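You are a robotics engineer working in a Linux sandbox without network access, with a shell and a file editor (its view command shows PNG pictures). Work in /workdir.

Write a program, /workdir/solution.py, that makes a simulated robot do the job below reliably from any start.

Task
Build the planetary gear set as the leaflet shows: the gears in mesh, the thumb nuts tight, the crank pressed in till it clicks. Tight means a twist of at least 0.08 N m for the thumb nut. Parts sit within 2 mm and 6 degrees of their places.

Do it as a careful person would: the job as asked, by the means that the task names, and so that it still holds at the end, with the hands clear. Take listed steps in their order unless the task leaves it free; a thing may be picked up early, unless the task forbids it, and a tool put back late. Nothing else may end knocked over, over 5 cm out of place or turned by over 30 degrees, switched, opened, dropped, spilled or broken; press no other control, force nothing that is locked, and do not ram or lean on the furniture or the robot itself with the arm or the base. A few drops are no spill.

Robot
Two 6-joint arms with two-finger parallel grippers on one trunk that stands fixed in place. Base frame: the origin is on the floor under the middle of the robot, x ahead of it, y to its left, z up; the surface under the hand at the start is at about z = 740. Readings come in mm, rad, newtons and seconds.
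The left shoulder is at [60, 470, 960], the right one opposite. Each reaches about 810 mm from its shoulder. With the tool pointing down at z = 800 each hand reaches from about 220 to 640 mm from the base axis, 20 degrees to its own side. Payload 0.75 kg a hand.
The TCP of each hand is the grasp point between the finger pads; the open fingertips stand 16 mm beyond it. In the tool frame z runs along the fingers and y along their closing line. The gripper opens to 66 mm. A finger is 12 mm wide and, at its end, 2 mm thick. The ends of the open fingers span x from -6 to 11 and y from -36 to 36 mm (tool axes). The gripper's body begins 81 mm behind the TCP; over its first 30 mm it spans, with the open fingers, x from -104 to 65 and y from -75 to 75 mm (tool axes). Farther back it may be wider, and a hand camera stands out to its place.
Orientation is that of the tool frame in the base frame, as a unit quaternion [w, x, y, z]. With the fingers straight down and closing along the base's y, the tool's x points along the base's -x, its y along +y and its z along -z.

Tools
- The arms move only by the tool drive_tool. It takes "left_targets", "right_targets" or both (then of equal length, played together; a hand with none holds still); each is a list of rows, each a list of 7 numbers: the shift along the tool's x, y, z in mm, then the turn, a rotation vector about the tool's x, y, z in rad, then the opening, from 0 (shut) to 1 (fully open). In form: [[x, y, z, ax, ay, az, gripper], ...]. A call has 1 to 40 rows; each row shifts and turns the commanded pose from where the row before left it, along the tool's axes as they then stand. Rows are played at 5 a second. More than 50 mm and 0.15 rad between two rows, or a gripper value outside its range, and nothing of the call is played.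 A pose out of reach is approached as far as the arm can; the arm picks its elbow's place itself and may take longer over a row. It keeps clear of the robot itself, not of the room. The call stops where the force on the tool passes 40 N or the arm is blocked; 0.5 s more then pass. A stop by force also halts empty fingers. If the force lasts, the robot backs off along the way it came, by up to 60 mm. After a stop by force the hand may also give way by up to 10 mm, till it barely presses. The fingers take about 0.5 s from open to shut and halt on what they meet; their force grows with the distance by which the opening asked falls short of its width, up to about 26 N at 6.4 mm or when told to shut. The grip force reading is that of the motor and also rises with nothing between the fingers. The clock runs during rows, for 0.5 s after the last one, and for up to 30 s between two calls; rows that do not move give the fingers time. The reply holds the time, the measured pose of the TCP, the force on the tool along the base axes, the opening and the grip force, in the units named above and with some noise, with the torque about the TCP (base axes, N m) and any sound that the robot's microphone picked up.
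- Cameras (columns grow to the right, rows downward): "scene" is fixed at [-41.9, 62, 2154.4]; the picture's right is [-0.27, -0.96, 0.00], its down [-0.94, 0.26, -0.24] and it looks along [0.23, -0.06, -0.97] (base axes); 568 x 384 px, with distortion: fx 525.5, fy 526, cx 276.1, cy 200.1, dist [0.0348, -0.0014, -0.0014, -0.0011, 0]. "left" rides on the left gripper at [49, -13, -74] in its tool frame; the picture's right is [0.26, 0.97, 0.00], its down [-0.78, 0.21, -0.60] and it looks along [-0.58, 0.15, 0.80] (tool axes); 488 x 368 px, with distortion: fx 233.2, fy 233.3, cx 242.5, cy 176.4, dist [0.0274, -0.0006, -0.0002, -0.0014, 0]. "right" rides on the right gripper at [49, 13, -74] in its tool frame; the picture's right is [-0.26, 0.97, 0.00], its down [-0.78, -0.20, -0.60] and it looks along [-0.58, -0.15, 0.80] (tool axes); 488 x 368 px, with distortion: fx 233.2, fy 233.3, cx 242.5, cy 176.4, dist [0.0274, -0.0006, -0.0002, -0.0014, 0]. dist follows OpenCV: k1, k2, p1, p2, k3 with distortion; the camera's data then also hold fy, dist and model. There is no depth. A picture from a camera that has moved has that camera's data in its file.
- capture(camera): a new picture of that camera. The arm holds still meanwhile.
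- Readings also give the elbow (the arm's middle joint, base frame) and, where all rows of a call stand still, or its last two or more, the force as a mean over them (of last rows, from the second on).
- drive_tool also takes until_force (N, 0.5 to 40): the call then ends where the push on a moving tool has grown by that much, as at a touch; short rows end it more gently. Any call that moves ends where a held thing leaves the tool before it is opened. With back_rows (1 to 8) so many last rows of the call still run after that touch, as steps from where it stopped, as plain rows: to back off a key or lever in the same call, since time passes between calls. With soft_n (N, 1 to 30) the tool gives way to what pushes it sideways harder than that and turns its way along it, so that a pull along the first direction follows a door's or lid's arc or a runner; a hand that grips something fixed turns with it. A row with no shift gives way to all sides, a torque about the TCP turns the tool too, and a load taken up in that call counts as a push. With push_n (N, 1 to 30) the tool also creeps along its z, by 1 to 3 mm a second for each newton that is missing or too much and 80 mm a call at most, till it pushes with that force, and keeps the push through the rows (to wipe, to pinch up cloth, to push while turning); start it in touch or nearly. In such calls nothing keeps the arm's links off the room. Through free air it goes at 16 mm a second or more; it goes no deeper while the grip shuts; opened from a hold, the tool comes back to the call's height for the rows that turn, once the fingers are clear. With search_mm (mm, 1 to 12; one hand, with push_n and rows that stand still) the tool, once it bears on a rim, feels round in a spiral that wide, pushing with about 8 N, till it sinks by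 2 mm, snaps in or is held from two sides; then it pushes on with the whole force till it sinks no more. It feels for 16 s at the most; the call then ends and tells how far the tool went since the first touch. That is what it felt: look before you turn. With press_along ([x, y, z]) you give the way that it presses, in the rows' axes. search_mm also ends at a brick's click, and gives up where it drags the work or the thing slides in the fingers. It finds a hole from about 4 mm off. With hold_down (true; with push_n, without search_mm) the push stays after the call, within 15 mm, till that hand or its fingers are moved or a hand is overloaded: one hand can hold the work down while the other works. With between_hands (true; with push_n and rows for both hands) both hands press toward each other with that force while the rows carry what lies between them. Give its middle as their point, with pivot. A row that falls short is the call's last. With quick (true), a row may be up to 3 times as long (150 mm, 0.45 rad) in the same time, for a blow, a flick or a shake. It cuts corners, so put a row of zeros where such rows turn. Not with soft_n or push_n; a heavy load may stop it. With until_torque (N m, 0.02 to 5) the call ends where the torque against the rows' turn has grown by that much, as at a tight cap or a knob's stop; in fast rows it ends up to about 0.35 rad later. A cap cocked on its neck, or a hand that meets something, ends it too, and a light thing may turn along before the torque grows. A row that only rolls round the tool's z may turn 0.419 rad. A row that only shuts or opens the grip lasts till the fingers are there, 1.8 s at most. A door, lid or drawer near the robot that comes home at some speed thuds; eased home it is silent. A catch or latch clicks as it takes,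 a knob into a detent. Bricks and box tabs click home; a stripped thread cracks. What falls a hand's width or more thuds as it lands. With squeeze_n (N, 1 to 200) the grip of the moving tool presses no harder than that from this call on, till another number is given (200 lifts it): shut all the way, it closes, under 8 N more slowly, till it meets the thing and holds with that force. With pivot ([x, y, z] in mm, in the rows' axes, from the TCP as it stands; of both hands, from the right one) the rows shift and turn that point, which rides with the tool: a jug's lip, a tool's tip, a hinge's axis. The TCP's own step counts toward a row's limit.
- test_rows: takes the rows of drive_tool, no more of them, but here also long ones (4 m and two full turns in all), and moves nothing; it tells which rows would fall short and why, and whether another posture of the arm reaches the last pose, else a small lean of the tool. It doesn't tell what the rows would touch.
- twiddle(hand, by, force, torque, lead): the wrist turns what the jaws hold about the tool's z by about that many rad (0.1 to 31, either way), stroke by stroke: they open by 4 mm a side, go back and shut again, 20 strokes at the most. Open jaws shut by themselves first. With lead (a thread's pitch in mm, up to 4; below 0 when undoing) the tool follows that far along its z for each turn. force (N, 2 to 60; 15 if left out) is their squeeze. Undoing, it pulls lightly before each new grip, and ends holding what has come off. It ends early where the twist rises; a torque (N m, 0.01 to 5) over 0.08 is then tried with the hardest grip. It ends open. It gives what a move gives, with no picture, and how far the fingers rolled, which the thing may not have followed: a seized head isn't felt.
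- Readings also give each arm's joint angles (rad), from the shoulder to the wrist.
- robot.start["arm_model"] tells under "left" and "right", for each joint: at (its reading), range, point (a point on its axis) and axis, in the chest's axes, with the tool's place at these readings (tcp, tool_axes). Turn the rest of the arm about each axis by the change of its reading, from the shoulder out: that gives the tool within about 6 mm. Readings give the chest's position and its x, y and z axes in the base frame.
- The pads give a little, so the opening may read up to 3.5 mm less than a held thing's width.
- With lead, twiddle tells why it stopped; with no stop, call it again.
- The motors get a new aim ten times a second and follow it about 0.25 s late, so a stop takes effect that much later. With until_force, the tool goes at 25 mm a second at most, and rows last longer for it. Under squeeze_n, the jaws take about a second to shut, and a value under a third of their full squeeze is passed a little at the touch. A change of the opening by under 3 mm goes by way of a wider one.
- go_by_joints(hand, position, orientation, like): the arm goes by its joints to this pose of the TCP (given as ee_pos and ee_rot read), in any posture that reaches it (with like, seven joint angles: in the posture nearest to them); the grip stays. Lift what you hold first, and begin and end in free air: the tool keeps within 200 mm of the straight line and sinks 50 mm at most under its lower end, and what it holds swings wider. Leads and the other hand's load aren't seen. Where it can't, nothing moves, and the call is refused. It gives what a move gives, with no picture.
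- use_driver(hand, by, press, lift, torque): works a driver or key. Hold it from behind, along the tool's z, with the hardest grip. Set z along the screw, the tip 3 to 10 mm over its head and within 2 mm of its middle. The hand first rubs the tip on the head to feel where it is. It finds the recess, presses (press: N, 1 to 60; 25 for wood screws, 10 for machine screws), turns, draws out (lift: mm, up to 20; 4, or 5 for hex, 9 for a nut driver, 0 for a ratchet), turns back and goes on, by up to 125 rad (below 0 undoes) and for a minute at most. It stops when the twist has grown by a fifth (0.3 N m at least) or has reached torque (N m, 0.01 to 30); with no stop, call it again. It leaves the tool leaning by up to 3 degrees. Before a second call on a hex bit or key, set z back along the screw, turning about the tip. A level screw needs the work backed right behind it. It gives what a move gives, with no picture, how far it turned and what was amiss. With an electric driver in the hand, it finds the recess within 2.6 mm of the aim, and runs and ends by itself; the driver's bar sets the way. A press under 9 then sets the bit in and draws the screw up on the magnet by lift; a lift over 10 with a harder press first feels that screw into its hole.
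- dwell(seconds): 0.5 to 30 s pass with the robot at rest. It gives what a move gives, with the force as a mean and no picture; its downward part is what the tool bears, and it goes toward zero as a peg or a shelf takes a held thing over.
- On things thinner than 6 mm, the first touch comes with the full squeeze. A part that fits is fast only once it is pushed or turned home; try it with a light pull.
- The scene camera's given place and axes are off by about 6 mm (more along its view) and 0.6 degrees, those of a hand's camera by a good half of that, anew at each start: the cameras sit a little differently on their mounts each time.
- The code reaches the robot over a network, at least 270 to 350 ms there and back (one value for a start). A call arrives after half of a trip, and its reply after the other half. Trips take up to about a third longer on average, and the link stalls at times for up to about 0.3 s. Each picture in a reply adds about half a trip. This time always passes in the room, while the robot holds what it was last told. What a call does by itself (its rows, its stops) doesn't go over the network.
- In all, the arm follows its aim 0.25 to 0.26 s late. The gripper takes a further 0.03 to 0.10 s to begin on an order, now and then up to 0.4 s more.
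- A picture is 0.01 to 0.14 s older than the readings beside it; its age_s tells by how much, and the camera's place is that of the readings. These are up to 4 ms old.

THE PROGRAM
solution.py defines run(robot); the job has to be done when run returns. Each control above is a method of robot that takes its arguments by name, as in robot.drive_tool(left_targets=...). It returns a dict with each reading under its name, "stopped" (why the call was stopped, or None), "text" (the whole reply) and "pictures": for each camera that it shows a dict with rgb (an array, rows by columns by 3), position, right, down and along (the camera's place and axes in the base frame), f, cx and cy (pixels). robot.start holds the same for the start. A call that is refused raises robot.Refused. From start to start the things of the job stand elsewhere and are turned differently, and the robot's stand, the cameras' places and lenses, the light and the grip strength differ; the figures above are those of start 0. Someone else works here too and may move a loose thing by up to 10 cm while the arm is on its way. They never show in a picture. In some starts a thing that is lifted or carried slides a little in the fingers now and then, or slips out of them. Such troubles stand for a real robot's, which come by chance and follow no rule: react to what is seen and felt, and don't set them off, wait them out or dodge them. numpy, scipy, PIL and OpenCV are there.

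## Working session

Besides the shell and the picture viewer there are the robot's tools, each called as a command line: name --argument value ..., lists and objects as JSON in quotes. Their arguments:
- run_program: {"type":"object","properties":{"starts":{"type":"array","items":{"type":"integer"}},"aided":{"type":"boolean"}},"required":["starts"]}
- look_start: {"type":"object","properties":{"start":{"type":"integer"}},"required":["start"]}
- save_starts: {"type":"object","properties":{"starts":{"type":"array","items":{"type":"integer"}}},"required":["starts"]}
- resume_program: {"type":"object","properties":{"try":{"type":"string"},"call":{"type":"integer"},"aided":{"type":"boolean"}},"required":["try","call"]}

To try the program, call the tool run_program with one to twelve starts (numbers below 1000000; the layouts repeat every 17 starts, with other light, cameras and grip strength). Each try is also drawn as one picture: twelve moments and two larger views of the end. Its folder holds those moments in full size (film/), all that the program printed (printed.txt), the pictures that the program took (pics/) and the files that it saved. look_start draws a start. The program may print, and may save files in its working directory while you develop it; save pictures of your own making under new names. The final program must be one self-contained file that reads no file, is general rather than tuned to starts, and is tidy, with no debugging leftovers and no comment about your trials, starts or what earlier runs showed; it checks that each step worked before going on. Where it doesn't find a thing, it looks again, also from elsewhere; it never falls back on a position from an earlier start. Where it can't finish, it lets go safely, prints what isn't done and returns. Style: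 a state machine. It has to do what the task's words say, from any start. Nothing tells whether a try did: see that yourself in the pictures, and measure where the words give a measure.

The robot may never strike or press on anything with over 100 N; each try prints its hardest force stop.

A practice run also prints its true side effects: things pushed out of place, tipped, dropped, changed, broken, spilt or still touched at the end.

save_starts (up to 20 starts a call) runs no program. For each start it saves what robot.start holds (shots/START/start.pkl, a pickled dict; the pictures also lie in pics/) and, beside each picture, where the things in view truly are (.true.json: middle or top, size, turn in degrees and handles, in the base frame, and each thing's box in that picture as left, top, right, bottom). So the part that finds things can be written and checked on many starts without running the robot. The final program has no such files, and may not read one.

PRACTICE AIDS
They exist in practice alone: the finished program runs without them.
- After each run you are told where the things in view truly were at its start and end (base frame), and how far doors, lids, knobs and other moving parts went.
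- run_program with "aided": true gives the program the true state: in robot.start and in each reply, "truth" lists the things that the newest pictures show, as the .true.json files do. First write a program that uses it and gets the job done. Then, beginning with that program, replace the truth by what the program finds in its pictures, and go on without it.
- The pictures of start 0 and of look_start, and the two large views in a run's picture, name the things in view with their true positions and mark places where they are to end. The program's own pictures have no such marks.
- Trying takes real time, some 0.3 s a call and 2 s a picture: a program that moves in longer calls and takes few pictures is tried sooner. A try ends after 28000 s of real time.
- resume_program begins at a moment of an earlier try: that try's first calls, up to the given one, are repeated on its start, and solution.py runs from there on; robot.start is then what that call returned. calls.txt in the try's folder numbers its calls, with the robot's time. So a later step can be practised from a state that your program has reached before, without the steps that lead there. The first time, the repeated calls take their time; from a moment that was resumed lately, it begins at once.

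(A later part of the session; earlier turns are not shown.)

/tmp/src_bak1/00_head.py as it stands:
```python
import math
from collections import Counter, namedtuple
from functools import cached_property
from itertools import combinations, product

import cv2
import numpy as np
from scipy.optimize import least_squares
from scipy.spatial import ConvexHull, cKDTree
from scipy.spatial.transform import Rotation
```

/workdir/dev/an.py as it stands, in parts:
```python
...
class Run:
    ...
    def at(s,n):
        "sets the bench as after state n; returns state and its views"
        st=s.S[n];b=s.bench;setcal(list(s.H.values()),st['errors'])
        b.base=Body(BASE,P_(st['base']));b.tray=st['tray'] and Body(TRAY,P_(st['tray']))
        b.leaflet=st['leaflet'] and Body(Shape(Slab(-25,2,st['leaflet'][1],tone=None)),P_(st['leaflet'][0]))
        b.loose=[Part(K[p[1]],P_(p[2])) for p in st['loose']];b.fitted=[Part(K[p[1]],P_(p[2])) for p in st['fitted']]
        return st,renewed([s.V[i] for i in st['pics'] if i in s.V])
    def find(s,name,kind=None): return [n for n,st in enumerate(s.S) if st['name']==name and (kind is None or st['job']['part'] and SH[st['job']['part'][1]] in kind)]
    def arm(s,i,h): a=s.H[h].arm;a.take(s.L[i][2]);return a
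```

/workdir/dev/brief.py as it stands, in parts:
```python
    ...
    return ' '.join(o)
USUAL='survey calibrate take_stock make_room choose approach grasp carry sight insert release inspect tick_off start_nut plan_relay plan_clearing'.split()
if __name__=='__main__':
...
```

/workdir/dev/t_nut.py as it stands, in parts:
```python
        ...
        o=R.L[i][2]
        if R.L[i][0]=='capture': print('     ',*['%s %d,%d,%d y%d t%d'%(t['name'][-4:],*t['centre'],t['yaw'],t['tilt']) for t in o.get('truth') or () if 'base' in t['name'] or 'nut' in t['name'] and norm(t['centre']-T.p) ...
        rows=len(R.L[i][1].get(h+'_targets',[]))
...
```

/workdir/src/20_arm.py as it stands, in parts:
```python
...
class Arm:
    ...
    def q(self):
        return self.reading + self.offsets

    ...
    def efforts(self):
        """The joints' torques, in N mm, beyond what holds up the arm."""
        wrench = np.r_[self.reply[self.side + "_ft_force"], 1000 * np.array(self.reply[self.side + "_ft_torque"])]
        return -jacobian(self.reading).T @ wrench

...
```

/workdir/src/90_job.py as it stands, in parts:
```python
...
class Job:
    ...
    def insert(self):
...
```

```bash
cd /workdir; export OMP_NUM_THREADS=1; python dev/brief.py 016_start19:0-60;  python dev/t_nut.py 016_start19 | grep -v '^ 3 \|^14.*q -2' | cut -c1-70 | paste - - | cut -c1-140; python - <<'E'
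import sys;sys.path.insert(0,'dev')
from t_nut import *
R=Run('016_start19');n=R.find('tick_off')[-1];st,_=R.at(n)
print(*['%.3f:%.2f'%(R.arm(i,'left').q[5],R.arm(i,'left').efforts[5]/1e3) for i in st['calls'] if abs(R.arm(i,'left').q[5])<.5])
for i in st['pics']: print(['%s %d,%d,%d y%d'%(t['name'][-4:],*t['centre'],t['yaw']) for t in R.L[i][2]['truth'] if 'base' in t['name'] or 'nut' in t['name']])
E
```

```text
016_start19 
0:choose(nut l 0s) 1:approach(906s loc0.88) 2:grasp(7s) 3:carry(4s) 4:sight(0s load0.84 b0.64) 5:insert(15s peck1 rock0 h1.0) 6:start_nut(0s) 7:screw(123s b0.61,0.60,0.61,0.60,0.61,0.66 str0000001 t nut59.5) 8:inspect(2s b0.74 site1.00@0.2) 9:tick_off(0s) 
10:choose(nut l 0s) 11:plan_relay(0s) 12:approach(7s loc0.95) 13:grasp(10s) 14:carry(6s) 15:set_down(7s load0.79) 
16:choose(nut l 0s) 17:approach(5s loc0.89) 18:grasp(8s) 19:carry(4s) 20:sight(0s load0.75 b0.65) 21:insert(10s peck1 rock0 h0.9) 22:start_nut(0s) 23:screw(114s b0.56,0.57,0.57,0.57,0.55,0.58 str0000001 t nut59.5) 24:inspect(2s b0.69 site1.00@0.2) 25:tick_off(0s) 
26:choose(nut l 0s) 27:plan_relay(0s) 28:approach(6s loc0.89) 29:grasp(6s) 30:carry(6s) 31:set_down(6s load0.95) 
32:choose(nut l 0s) 33:approach(5s loc0.84) 34:grasp(7s) 35:carry(5s) 36:sight(0s load0.85 b0.64) 37:insert(12s peck1 rock0 h-0.3) 38:start_nut(0s) 39:screw(121s b0.58,0.63,0.60,0.61,0.60,0.65 str0000001 t nut59.5) 40:inspect(2s b0.60 site1.00@0.3) 41:tick_off(48s)
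016_start19 7 left hold [  0.1   0.1  22.3] [-1.2 -0.5] T [ 425.1   55	 1 -1.0 0.6 2.5 / -0 1 q -2.76 tq -0.03 fz 6 22.0 
14 -1.0 0.3 1.0 / -0 1 q 2.74 tq 0.15 fz 4 22.0 	      base 396,43,775 y-76 t0  nut 425,51,814 y-12 t0
 1 -0.9 0.8 0.1 / -0 -0 q -2.74 tq 0.00 fz 6 22.8 	14 -1.4 0.5 -1.2 / -0 -0 q 2.73 tq 0.13 fz 8 22.8 
      base 396,43,775 y-76 t0  nut 425,51,813 y35 t0	 1 -0.7 -0.5 -2.1 / -0 -0 q -2.75 tq 0.01 fz 5 22.0 
14 -0.2 0.0 -3.0 / -0 -0 q 2.74 tq 0.07 fz 6 22.0 	      base 396,43,775 y-76 t0  nut 425,51,811 y80 t0
 1 -0.8 0.6 -2.5 / 0 -0 q -2.75 tq -0.03 fz 6 22.8 	14 -1.4 0.4 -3.6 / -0 -0 q 2.74 tq 0.05 fz 7 22.8 
      base 396,43,775 y-76 t0  nut 425,51,810 y126 t0	 1 -0.9 0.9 -4.2 / -0 -0 q -2.74 tq 0.01 fz 5 22.4 
14 -1.2 0.3 -5.5 / -0 -0 q 2.74 tq 0.11 fz 9 22.4 	      base 396,43,775 y-76 t0  nut 425,51,809 y171 t0
 1 -1.1 0.6 -4.9 / -0 -0 q -2.75 tq 0.05 fz 5 22.8 	14 -1.1 0.2 -5.9 / -0 0 q 2.74 tq 0.10 fz 6 22.8 
      base 396,43,775 y-76 t0  nut 425,51,808 y-144 t0	 1 -1.1 0.9 -6.1 / -0 -0 q -2.75 tq 0.01 fz 7 22.4 
 2 -0.6 1.2 -6.3 / -0 -0 q -1.99 tq 0.12 fz 6 22.4 	 1 -0.4 1.1 -6.3 / -0 -0 q -1.78 tq 0.13 fz 4 22.4 
 1 -0.3 0.8 -6.4 / 0 -0 q -1.58 tq 0.13 fz 5 22.4 	 1 -0.2 0.7 -6.4 / 0 -0 q -1.37 tq 0.07 fz 7 22.4 
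 1 0.1 0.4 -6.3 / 0 -0 q -1.15 tq 0.10 fz 4 22.4 	 1 0.1 0.2 -6.3 / 0 -0 q -0.94 tq 0.11 fz 5 22.4 
 1 0.2 -0.0 -6.4 / 0 -1 q -0.73 tq 0.11 fz 6 22.4 	 1 0.1 -0.1 -6.4 / 0 -1 q -0.52 tq 0.09 fz 4 22.4 
 1 -0.1 -0.3 -6.6 / 0 -1 q -0.31 tq 0.06 fz 5 22.4 	 1 -0.2 -0.4 -6.6 / 0 -1 q -0.10 tq 0.09 fz 5 22.4 
 1 -0.3 -0.6 -6.7 / 0 -1 q 0.11 tq 0.07 fz 7 22.4 	 1 -0.4 -0.6 -6.8 / 0 -1 q 0.32 tq 0.12 fz 6 22.4 
 1 -0.8 -0.6 -6.7 / 0 -1 q 0.52 tq 0.13 fz 3 22.4 	 1 -1.0 -0.6 -6.8 / 0 -0 q 0.73 tq 0.12 fz 4 22.4 
 1 -1.1 -0.5 -6.8 / 0 -0 q 0.93 tq 0.14 fz 5 22.4 	 1 -1.2 -0.6 -6.9 / -0 -0 q 1.15 tq 0.06 fz 6 22.4 
 1 -1.3 -0.6 -7.0 / -0 -0 q 1.35 tq 0.06 fz 8 22.4 	 1 -1.4 -0.4 -6.9 / -0 -0 q 1.56 tq 0.09 fz 5 22.4 
 1 -1.5 -0.4 -6.9 / -0 -0 q 1.77 tq 0.18 fz 4 22.4 	 1 -1.5 -0.4 -7.0 / -0 -0 q 1.81 tq 0.20 fz 6 22.4 
 1 -1.5 -0.3 -7.0 / -0 -0 q 1.85 tq 0.24 fz 5 22.4 	 1 -1.5 -0.3 -7.0 / -0 -0 q 1.89 tq 0.22 fz 6 22.4 
 1 -1.6 -0.3 -7.0 / -0 -0 q 1.93 tq 0.25 fz 5 22.4 	      base 396,43,775 y-76 t0  nut 425,51,807 y-52 t0
016_start19 23 left hold [-0.5  0.3 20.2] [-2.6 -2. ] T [ 374.5   69.5	 1 -0.0 -0.7 0.9 / 1 3 q -2.81 tq 0.02 fz 7 22.0 
14 0.1 -0.6 -2.0 / 0 3 q 2.74 tq 0.10 fz 5 22.8 	      base 396,43,775 y-76 t0  nut 375,65,814 y-18 t0
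 1 -0.8 0.6 -0.4 / -0 -0 q -2.75 tq -0.05 fz 5 22.8 	14 -1.4 0.1 -1.6 / -0 0 q 2.74 tq 0.15 fz 5 22.8 
      base 396,43,775 y-76 t0  nut 375,65,812 y27 t0	 1 -0.7 0.4 -0.2 / -0 -0 q -2.75 tq 0.02 fz 6 22.4 
14 -1.1 0.2 -1.3 / -0 -0 q 2.75 tq 0.11 fz 7 22.4 	      base 396,43,775 y-76 t0  nut 375,65,811 y74 t0
 1 -0.9 0.9 -2.3 / -0 -0 q -2.75 tq 0.01 fz 7 22.8 	14 -1.5 0.4 -3.6 / -1 0 q 2.74 tq 0.12 fz 7 22.8 
      base 396,44,775 y-76 t0  nut 375,65,810 y119 t0	 1 -1.1 1.6 -3.6 / -0 0 q -2.75 tq -0.01 fz 5 22.4 
14 -2.8 1.2 -5.0 / -0 1 q 2.74 tq 0.16 fz 6 22.4 	      base 395,44,775 y-77 t0  nut 374,66,809 y165 t0
 1 -1.3 1.6 -4.3 / -0 0 q -2.75 tq -0.03 fz 6 22.8 	14 -1.3 1.4 -5.5 / -0 0 q 2.74 tq 0.13 fz 6 22.8 
      base 395,44,775 y-77 t0  nut 374,66,808 y-149 t0	 1 -0.9 0.5 -5.1 / -0 -0 q -2.75 tq -0.04 fz 7 22.0 
 2 -1.0 0.6 -5.4 / -0 -0 q -2.08 tq 0.08 fz 8 22.0 	 1 -1.1 0.7 -5.5 / -0 -0 q -1.87 tq 0.08 fz 8 22.0 
 1 -1.3 0.9 -5.5 / -0 -0 q -1.65 tq 0.06 fz 6 22.0 	 1 -1.3 0.9 -5.6 / -0 -0 q -1.44 tq 0.11 fz 6 22.0 
 1 -1.4 1.0 -5.7 / -0 0 q -1.23 tq 0.12 fz 9 22.0 	 1 -1.4 1.2 -5.6 / -0 0 q -1.02 tq 0.11 fz 6 22.0 
 1 -1.4 1.2 -5.8 / -0 0 q -0.81 tq 0.10 fz 8 22.0 	 1 -1.6 1.1 -5.8 / -0 0 q -0.60 tq 0.12 fz 8 22.0 
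 1 -1.5 1.2 -5.8 / -0 0 q -0.38 tq 0.12 fz 8 22.0 	 1 -1.4 1.3 -5.9 / -0 0 q -0.16 tq 0.11 fz 8 22.0 
 1 -1.3 1.4 -6.0 / -0 0 q 0.05 tq 0.10 fz 8 22.0 	 1 -1.2 1.4 -6.0 / -0 0 q 0.27 tq 0.13 fz 8 22.0 
 1 -1.1 1.5 -6.0 / -0 0 q 0.48 tq 0.08 fz 7 22.0 	 1 -1.1 1.7 -6.3 / -0 0 q 0.69 tq 0.13 fz 6 22.0 
 1 -1.0 1.7 -6.3 / -0 0 q 0.91 tq 0.09 fz 7 22.0 	 1 -0.8 1.6 -6.4 / -0 0 q 1.12 tq 0.04 fz 8 22.0 
 1 -0.7 1.5 -6.4 / -0 0 q 1.33 tq 0.08 fz 8 22.0 	 1 -0.6 1.3 -6.5 / -0 -0 q 1.55 tq 0.11 fz 9 22.0 
 1 -0.6 1.4 -6.5 / -0 -0 q 1.75 tq 0.16 fz 9 22.0 	 1 -0.3 1.2 -6.4 / -0 -0 q 1.96 tq 0.27 fz 9 22.0 
 1 -0.3 1.2 -6.5 / -0 -0 q 1.99 tq 0.34 fz 8 22.0 	      base 395,44,775 y-77 t0  nut 375,66,807 y-59 t0
016_start19 39 left hold [-0.2  0.2 20.7] [-0.6 -1.2] T [ 385.7   20.2	 1 -0.2 0.3 0.2 / 1 1 q -2.78 tq -0.05 fz 7 22.0 
14 -0.1 0.2 -1.4 / 1 1 q 2.74 tq 0.12 fz 8 22.0 	      base 395,45,775 y-77 t0  nut 386,16,814 y-107 t0
 1 -0.1 0.2 0.2 / 0 -0 q -2.75 tq -0.02 fz 6 22.8 	14 -0.2 0.1 -0.8 / -0 -0 q 2.74 tq 0.11 fz 8 22.8 
      base 395,45,775 y-77 t0  nut 386,16,813 y-62 t0	 1 -0.6 1.2 -1.1 / -0 0 q -2.75 tq -0.00 fz 7 22.4 
14 -1.3 0.7 -2.2 / -0 0 q 2.74 tq 0.11 fz 7 22.4 	      base 395,45,775 y-77 t0
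 1 -0.6 0.7 -3.2 / -0 0 q -2.75 tq -0.00 fz 7 22.8 	14 -1.0 0.2 -4.4 / -0 0 q 2.74 tq 0.09 fz 8 22.8 
      base 395,44,775 y-77 t0  nut 386,16,810 y29 t0	 1 -0.5 0.7 -5.8 / 0 0 q -2.75 tq 0.01 fz 8 22.4 
14 -1.0 0.1 -6.8 / -0 0 q 2.74 tq 0.13 fz 7 22.4 	      base 395,44,775 y-77 t0  nut 386,16,809 y74 t0
 1 -0.4 -0.4 -6.1 / 0 -0 q -2.75 tq 0.00 fz 6 22.8 	14 -0.3 -0.2 -7.4 / 0 -0 q 2.73 tq 0.10 fz 6 22.8 
      base 395,44,775 y-77 t0  nut 386,16,808 y119 t0	 1 -0.7 0.6 -7.0 / -0 0 q -2.75 tq 0.02 fz 7 22.4 
 2 -0.3 0.3 -7.4 / -0 -0 q -2.04 tq 0.07 fz 7 22.4 	 1 -0.1 0.1 -7.4 / -0 -0 q -1.83 tq 0.13 fz 8 22.4 
 1 -0.1 0.1 -7.4 / -0 -0 q -1.62 tq 0.10 fz 6 22.4 	 1 -0.1 -0.1 -7.5 / -0 -0 q -1.41 tq 0.10 fz 4 22.4 
 1 0.0 -0.2 -7.5 / -0 -0 q -1.19 tq 0.09 fz 6 22.4 	 1 0.0 -0.3 -7.6 / -0 -0 q -0.98 tq 0.09 fz 5 22.4 
 1 0.0 -0.3 -7.5 / -0 -0 q -0.77 tq 0.13 fz 7 22.4 	 1 0.1 -0.3 -7.6 / -0 -0 q -0.56 tq 0.07 fz 5 22.4 
 1 0.0 -0.5 -7.6 / -0 -0 q -0.34 tq 0.09 fz 7 22.4 	 1 -0.1 -0.6 -7.6 / -0 -0 q -0.13 tq 0.10 fz 4 22.4 
 1 -0.2 -0.7 -7.7 / -0 -0 q 0.08 tq 0.13 fz 6 22.4 	 1 -0.3 -0.7 -7.7 / -0 -0 q 0.29 tq 0.09 fz 6 22.4 
 1 -0.5 -0.7 -7.8 / -0 -0 q 0.50 tq 0.09 fz 4 22.4 	 1 -0.8 -0.7 -7.9 / -0 -0 q 0.71 tq 0.08 fz 5 22.4 
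 1 -0.8 -0.7 -8.0 / -0 -0 q 0.92 tq 0.11 fz 7 22.4 	 1 -1.0 -0.7 -8.1 / -0 0 q 1.14 tq 0.11 fz 9 22.0 
 1 -1.0 -0.6 -8.1 / -0 0 q 1.35 tq 0.08 fz 8 22.0 	 1 -1.1 -0.5 -8.2 / -0 0 q 1.56 tq 0.15 fz 10 22.0 
 1 -1.1 -0.4 -8.2 / -0 0 q 1.76 tq 0.16 fz 8 22.0 	 1 -1.1 -0.2 -8.3 / -0 0 q 1.97 tq 0.35 fz 6 22.0 
 1 -0.8 -0.1 -8.3 / -0 0 q 2.00 tq 0.45 fz 5 22.4 	      base 395,44,775 y-77 t0  nut 386,16,807 y-151 t0
-0.013:0.09 0.000:0.10 0.000:0.01 0.000:0.02 0.002:0.12 0.014:0.25 0.025:0.25 0.010:-0.25 0.002:-0.24 -0.017:-0.17 -0.024:-0.21 -0.038:-0.17 -0.059:-0.19 -0.089:-0.18 -0.127:-0.25 -0.185:-0.25 -0.281:-0.31 -0.213:0.23 -0.146:0.18 -0.106:0.24 -0.085:0.38 -0.054:0.44 -0.037:0.46 -0.012:0.39 0.007:0.42 0.021:0.42 0.047:0.43 0.079:0.37 0.080:0.01
['base 392,47,775 y-77', ' nut 372,68,807 y-59', ' nut 421,54,807 y-53', ' nut 384,18,807 y-151']
['base 392,47,775 y-77', ' nut 372,68,807 y-59', ' nut 421,54,807 y-57', ' nut 384,18,807 y-151']
```

```bash
cd /workdir && wc -l src/*.py && ls dev
```

```text
   13 src/00_head.py
  105 src/10_geom.py
  220 src/20_arm.py
  160 src/30_shapes.py
  177 src/40_vision.py
  134 src/50_parts.py
  111 src/60_eye.py
  174 src/70_bench.py
  199 src/75_search.py
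   68 src/80_plan.py
  595 src/90_job.py
 1956 total
an.py
ba.py
ba_data.py
brief.py
build.sh
cal0.py
e1.py
e2.py
e3.py
e4.py
e5.py
e6.py
ed.py
explib.py
fing.py
harness.py
kin.py
lib.py
loads.py
mont.py
plot.py
rec.py
resume.py
shapefit.py
sim.py
t_acc.py
t_cal.py
t_find.py
t_heights.py
t_ins.py
t_load.py
t_model.py
t_nut.py
t_one.py
t_parts.py
t_replay.py
t_survey.py
vis0.py
```

```bash
cd /workdir && cat src/00_head.py src/10_geom.py src/20_arm.py
```

```text
import math
from collections import Counter, namedtuple
from contextlib import suppress
from copy import copy
from functools import cached_property
from itertools import combinations, product

import cv2
import numpy as np
from scipy.optimize import least_squares
from scipy.spatial import ConvexHull, cKDTree
from scipy.spatial.transform import Rotation

UPPER, FORE, HAND = np.hypot(300.0, 59.55), 300.0, 199.75
CROOK = np.arctan2(59.55, 300.0)
SHOULDER = {"left": np.array([60.0, 470.0, 960.0]), "right": np.array([60.0, -470.0, 960.0])}
UP = np.array([0.0, 0.0, 1.0])
DOWN = np.diag([-1.0, 1.0, -1.0])
DEG = np.pi / 180
TURNS = np.arange(0, 360, 15) * DEG
TABLE = 740.0


# ---------------------------------------------------------------- geometry

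def rot(vector):
    return cv2.Rodrigues(np.asarray(vector, float))[0]


def rot_log(R):
    return Rotation.from_matrix(R).as_rotvec()


def rot_x(a):
    c, s = math.cos(a), math.sin(a)
    return np.array([[1, 0, 0], [0, c, -s], [0, s, c]])


def rot_y(a):
    c, s = math.cos(a), math.sin(a)
    return np.array([[c, 0, s], [0, 1, 0], [-s, 0, c]])


def rot_z(a):
    c, s = math.cos(a), math.sin(a)
    return np.array([[c, -s, 0], [s, c, 0], [0, 0, 1]])


def wrap(a, period=2 * np.pi):
    return (a + period / 2) % period - period / 2


def norm(v):
    return np.linalg.norm(v, axis=-1)


def unit(v):
    v = np.asarray(v, float)
    return v / (norm(v)[..., None] + 1e-12)


def heading(v):
    return math.atan2(v[1], v[0])


def polar(r, a, z=0.0):
    return np.stack(np.broadcast_arrays(r * np.cos(a), r * np.sin(a), z), -1)


def tool_axes(yaw, lean=0.0):
    """Fingers down and closing level, their tips leaning by `lean` toward `yaw`."""
    return rot_z(yaw) @ DOWN @ rot_y(-lean)


class Pose:
    def __init__(self, p=(0, 0, 0), R=None):
        self.p = np.array(p, float)
        self.R = np.eye(3) if R is None else R

    def __matmul__(self, other):
        return Pose(self.p + self.R @ other.p, self.R @ other.R)

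    def __call__(self, points):
        return np.asarray(points, float) @ self.R.T + self.p

    def inv(self):
        return Pose(-self.R.T @ self.p, self.R.T)

    def moved(self, shift):
        return Pose(self.p + shift, self.R)

    def turned(self, R, about):
        return Pose(about + R @ (self.p - about), R @ self.R)

    def toward(self, other, share):
        return Pose(self.p + share * (other.p - self.p), self.R @ rot(share * rot_log(self.R.T @ other.R)))


def forward(q):
    """Tool pose, from the shoulder, for the angles of waist, shoulder, elbow, forearm, wrist and hand."""
    pitch = q[1] + q[2] - np.pi / 2
    out = UPPER * math.sin(q[1] + CROOK) + FORE * math.cos(pitch)
    rise = UPPER * math.cos(q[1] + CROOK) - FORE * math.sin(pitch)
    R = rot_z(q[0]) @ rot_y(pitch) @ rot_x(q[3]) @ rot_y(q[4]) @ rot_x(q[5]) @ rot_y(np.pi / 2)
    return Pose(HAND * R[:, 2] + [out * math.cos(q[0]), out * math.sin(q[0]), rise], R)


def inverse(pose):
    """Joint angles (elbow up, wrist bent down) that come nearest to a tool pose from the shoulder."""
    d = pose.p - HAND * pose.R[:, 2]
    span = min(max(math.sqrt(d @ d), 10.0), UPPER + FORE - 1e-6)
    waist = heading(d)
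    slope = math.atan2(d[2], math.hypot(d[0], d[1]))
    shoulder = np.pi / 2 - slope - math.acos((UPPER ** 2 + span ** 2 - FORE ** 2) / (2 * UPPER * span)) - CROOK
    pitch = math.acos((FORE ** 2 + span ** 2 - UPPER ** 2) / (2 * FORE * span)) - slope
    W = rot_y(-pitch) @ rot_z(-waist) @ pose.R @ rot_y(-np.pi / 2)
    return np.array([waist, shoulder, pitch + np.pi / 2 - shoulder, math.atan2(W[1, 0], -W[2, 0]),
                     math.acos(min(1.0, max(-1.0, W[0, 0]))), math.atan2(W[0, 1], W[0, 2])])


# ---------------------------------------------------------------- arm

SIGNS = {"left": np.array([-1, 1, 1, -1, 1, -1]), "right": np.ones(6)}
STIFFNESS = np.array([43, 265, 227, 78, 37, 10.4]) * 1000  # N mm per rad
LOWEST = np.array([-2.0, -1.7, 0.2, -1.5, 0.35, -2.85])
HIGHEST = np.array([2.0, 1.2, 3.0, 1.5, 2.1, 2.85])
FULL_GAP = 66.0
REACH = 592.0
STILL, SINKING = np.zeros(6), np.eye(6)[1]


class Interrupted(Exception):
    """A move ended before its last row."""


def from_quaternion(q):
    return Rotation.from_quat([q[1], q[2], q[3], q[0]]).as_matrix()


def to_quaternion(R):
    return np.roll(Rotation.from_matrix(R).as_quat(), 1).tolist()


def difference(a, b):
    """Shift and turn that lead from pose b to pose a."""
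    return np.r_[a.p - b.p, rot_log(a.R @ b.R.T)]


def jacobian(q):
    here = forward(q)
    return np.array([difference(forward(q + step), here) for step in np.eye(6) * 1e-5]).T * 1e5


class Arm:
    """One arm, driven in true poses: it allows for joint offsets, sag and friction."""

    def __init__(self, robot, side):
        self.robot, self.side = robot, side
        self.nominal = self.shoulder = Pose(SHOULDER[side])
        self.offsets = np.zeros(6)
        self.trim = np.zeros((2, 6))
        self.way = STILL
        self.opening = FULL_GAP
        self.clicked = False
        self.take(robot.start)
        self.guess_aim()

    def take(self, reply):
        side = self.side
        q = np.array(reply[side + "_joint angles"])[[0, 1, 3, 4, 5, 6]] * SIGNS[side]
        told = Pose(reply[side + "_ee_pos"] - SHOULDER[side], from_quaternion(reply[side + "_ee_rot"]))
        weight = 0.0007 / np.array([0.07, 0.07, 0.07, 0.001, 0.001, 0.001])
        J = jacobian(q) * weight[:, None]
        self.reading = q + np.linalg.solve(J.T @ J + np.eye(6), J.T @ (difference(told, forward(q)) * weight))
        self.gap = reply[side + "_finger_gap"]
        self.clicked |= "snap" in reply.get("text", "")
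        self.reply = reply

    @property
    def q(self):
        return self.reading + self.offsets

    @property
    def pose(self):
        return self.forward(self.q)

    def forward(self, q):
        return self.shoulder @ forward(q)

    def inverse(self, pose):
        return inverse(self.shoulder.inv() @ pose)

    def wrist(self, pose):
        return pose.p - HAND * pose.R[:, 2] - self.shoulder.p

    def strain(self, pose):
        """How awkward a tool pose is; infinite where it cannot be taken."""
        span = norm(self.wrist(pose))
        if span > REACH:
            return np.inf
        q = self.inverse(pose)
        if (q < LOWEST).any() or (q > HIGHEST).any():
            return np.inf
        return max(0, span - 570) / 20 + 0.15 * q[5] ** 2 + 0.5 * q[3] ** 2 + 2 * max(0, 0.7 - q[4])

    def within_reach(self, pose):
        """The pose, drawn in and set more upright as far as that is needed to take it."""
        for _ in range(12):
            wrist = self.wrist(pose)
            spare = math.sqrt((REACH - 0.1) ** 2 - min(wrist[2], 500) ** 2) - norm(wrist[:2])
            nearer = pose.moved(polar(min(spare, 0), heading(wrist)))
            q = self.inverse(nearer)
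            if (q == np.clip(q, LOWEST, HIGHEST))[:5].all():
                break
            pose = pose.turned(rot(0.15 * np.cross(UP, pose.R[:, 2])), pose.p)
        return self.forward(np.clip(q, LOWEST, HIGHEST))

    def lead(self, q, way):
        """How far the aim has to be ahead of joints that move the given way (0: at rest)."""
        out = UPPER * math.sin(q[1] + CROOK) + FORE * math.sin(q[1] + q[2])
        sag = np.array([0, 0.0465 * out, 6.5, 0, 0, 0]) / 1000
        friction = np.array([4.5, 0.0285 * out, 9.3, 3.6, 2.7, 3.3]) / 1000
        return way * friction - sag + (1 + way) / 2 * self.trim[0] + (1 - way) / 2 * self.trim[1]

    @property
    def efforts(self):
        """The joints' torques, in N mm, beyond what holds up the arm."""
        wrench = np.r_[self.reply[self.side + "_ft_force"], 1000 * np.array(self.reply[self.side + "_ft_torque"])]
        return -jacobian(self.reading).T @ wrench

    def guess_aim(self):
        ahead = self.lead(self.q, STILL) + self.efforts / STIFFNESS * [0.4, 1, 1, 1, 1, 1]
        self.aim, self.aim_known = self.nominal @ forward(self.reading + ahead), False

    def synchronise(self):
        """Makes the robot's commanded pose known again. The hand must be in free air."""
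        aim = self.nominal @ forward(self.reading + self.lead(self.q, STILL))
        self.take(self.robot.go_by_joints(hand=self.side, position=aim.p.tolist(), orientation=to_quaternion(aim.R)))
        self.aim, self.aim_known = aim, True

    def row(self, shift, turn):
        """A row, rounded as the robot rounds it, by which the aim is moved on."""
        shift, turn = np.round(shift, 1), np.round(turn / DEG, 2) * DEG
        self.aim = self.aim @ Pose(shift, rot(turn))
        return [*shift.tolist(), *turn.tolist(), float(np.clip(self.opening / FULL_GAP, 0, 1))]

    def send(self, rows, **options):
        for first in range(0, len(rows), 40):
            self.take(self.robot.drive_tool(**{self.side + "_targets": rows[first:first + 40]}, **options))
            if self.reply["stopped"]:
                self.aim, self.aim_known = self.nominal @ forward(self.reading), False
                raise Interrupted(self.reply["stopped"])
            if "out of reach" in self.reply["text"]:
                self.guess_aim()
                raise Interrupted("out of reach")

    def rows(self, steps):
        """The rows for steps of (true joint angles, way of each joint, gap)."""
        rows = []
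        for q, self.way, self.opening in steps:
            goal = self.nominal @ forward(q - self.offsets + self.lead(q, self.way))
            change = difference(goal, self.aim)
            for left in range(int(max(norm(change[:3]) / 49, norm(change[3:]) / 0.148)) + 1, 0, -1):
                step = self.aim.inv() @ self.aim.toward(goal, 1 / left)
                rows.append(self.row(step.p, rot_log(step.R)))
        return rows

    def play(self, steps):
        self.send(self.rows(steps))

    def roll(self, angle, **options):
        """Turns the hand alone till its joint is aimed at an angle."""
        turn = angle - self.offsets[5] - inverse(self.nominal.inv() @ self.aim)[5]
        count = int(abs(turn) / 0.4) + 1
        self.send([self.row(0 * UP, turn / count * UP) for _ in range(count)], **options)

    def follow(self, path, gap=None, gentle=False, learn=True, keep=0):
        """Goes along joint angles, one set a row, and eases into the last. The gap changes after `keep` rows."""
        gap = self.opening if gap is None else gap
        path = np.array([self.q, *path])
        last = path[-1] - path[-2]
        if np.abs(last).max() > 0.006:
            path = np.vstack([path[:-1], path[-1] - 0.35 * last, path[-1] - 0.08 * last, path[-1]])
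        if gentle and np.abs(path[1] - path[0]).max() > 0.012:
            path = np.vstack([path[0], path[0] + [[0.15], [0.5]] * (path[1] - path[0]), path[1:]])
        steps = []
        for k in range(1, len(path)):
            moving = np.ptp(path[max(0, k - 5):k + 2], axis=0) > 0.0005
            steps.append((path[k], np.sign(path[k] - path[k - 1]) * moving, gap if k > keep else self.opening))
        self.play([(path[0], 0.8 * steps[0][1], steps[0][2])] * gentle + steps)
        if learn and self.aim_known:
            miss = np.clip(path[-1] - self.q, -0.006, 0.006)
            self.trim += 0.15 * miss * [self.way > 0, self.way < 0]

    def line(self, start, goal, speed):
        change = difference(goal, start)
        count = int(max(norm(change[:3]) / (speed / 5), norm(change[3:]) / 0.13)) + 1
        return [self.inverse(start.toward(goal, (k + 1) / count)) for k in range(count)]

    def move(self, goal, speed=100, gap=None, learn=True):
        """Goes to a pose on a straight line, at `speed` mm a second."""
        self.follow(self.line(self.pose, goal, speed), gap, True, learn)

    def settle(self, goal, point, within=0.4, tries=16):
        """Nudges the arm till a point that rides with the tool is where it would be in the goal pose."""
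        wanted = self.inverse(goal)
        for attempt in range(tries):
            miss, off = goal(point) - self.pose(point), wanted - self.q
            if norm(miss[:2]) < within * (1 + attempt / 8) and abs(miss[2]) < 1 + attempt / 10 and np.abs(off).max() < 0.012 + attempt / 1000:
                return
            way = np.sign(off) * (np.abs(off) > 0.008) * [0, 0, 0, 1, 1, 1]
            q = np.where(way, wanted, np.r_[self.q[:3], wanted[3:] - np.clip(off[3:], -0.004, 0.004)])
            miss, outward = goal(point) - self.forward(q)(point), polar(1, q[0])
            change = np.linalg.solve(jacobian(q)[:3, :3], miss)
            change[0] *= abs(miss @ np.cross(UP, outward)) > 0.6 * within
            change[1:] *= abs(miss @ outward) > 0.6 * within or abs(miss[2]) > 0.8
            self.play([(q + np.r_[change, 0, 0, 0], way + np.r_[np.sign(change), 0, 0, 0], self.opening)])

    def rock(self, tool, point, size, twist):
        """Leans lightly on the load at a tool pose, while the wrist swings a point about and turns the load round it."""
        q = self.inverse(tool)
        swing, lean = np.linalg.inv(jacobian(q)[:2, 3:5]), -3 / jacobian(q)[2, 1]
        path = [q]
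        for k in range(1, 14):
            turned = self.inverse(tool.turned(rot_z(twist * math.sin(k * np.pi / 7)), tool(point)))
            path.append(turned + np.r_[0, 0, 0, swing @ polar(size, k)[:2], 0])
        path = np.array([*path, q]) + lean * SINKING
        self.play([(q, np.r_[0, 1, 0, np.sign(step[3:])], self.opening) for q, step in zip(path[1:], np.diff(path, axis=0))])

    def bend(self, force):
        """How far the joints' aim has to be set off for the tool to exert a force."""
        return jacobian(self.q)[:3].T @ force / STIFFNESS

    def grip(self, gap, weight=0.0):
        """Lets the joints go slack and moves the fingers. With a weight over 1 the arm then bears down."""
        self.play([(self.q, STILL, self.opening), (self.q, STILL, gap), (self.q, STILL, gap)])
        if weight:
            self.play([(self.q, weight * SINKING, gap)])
```

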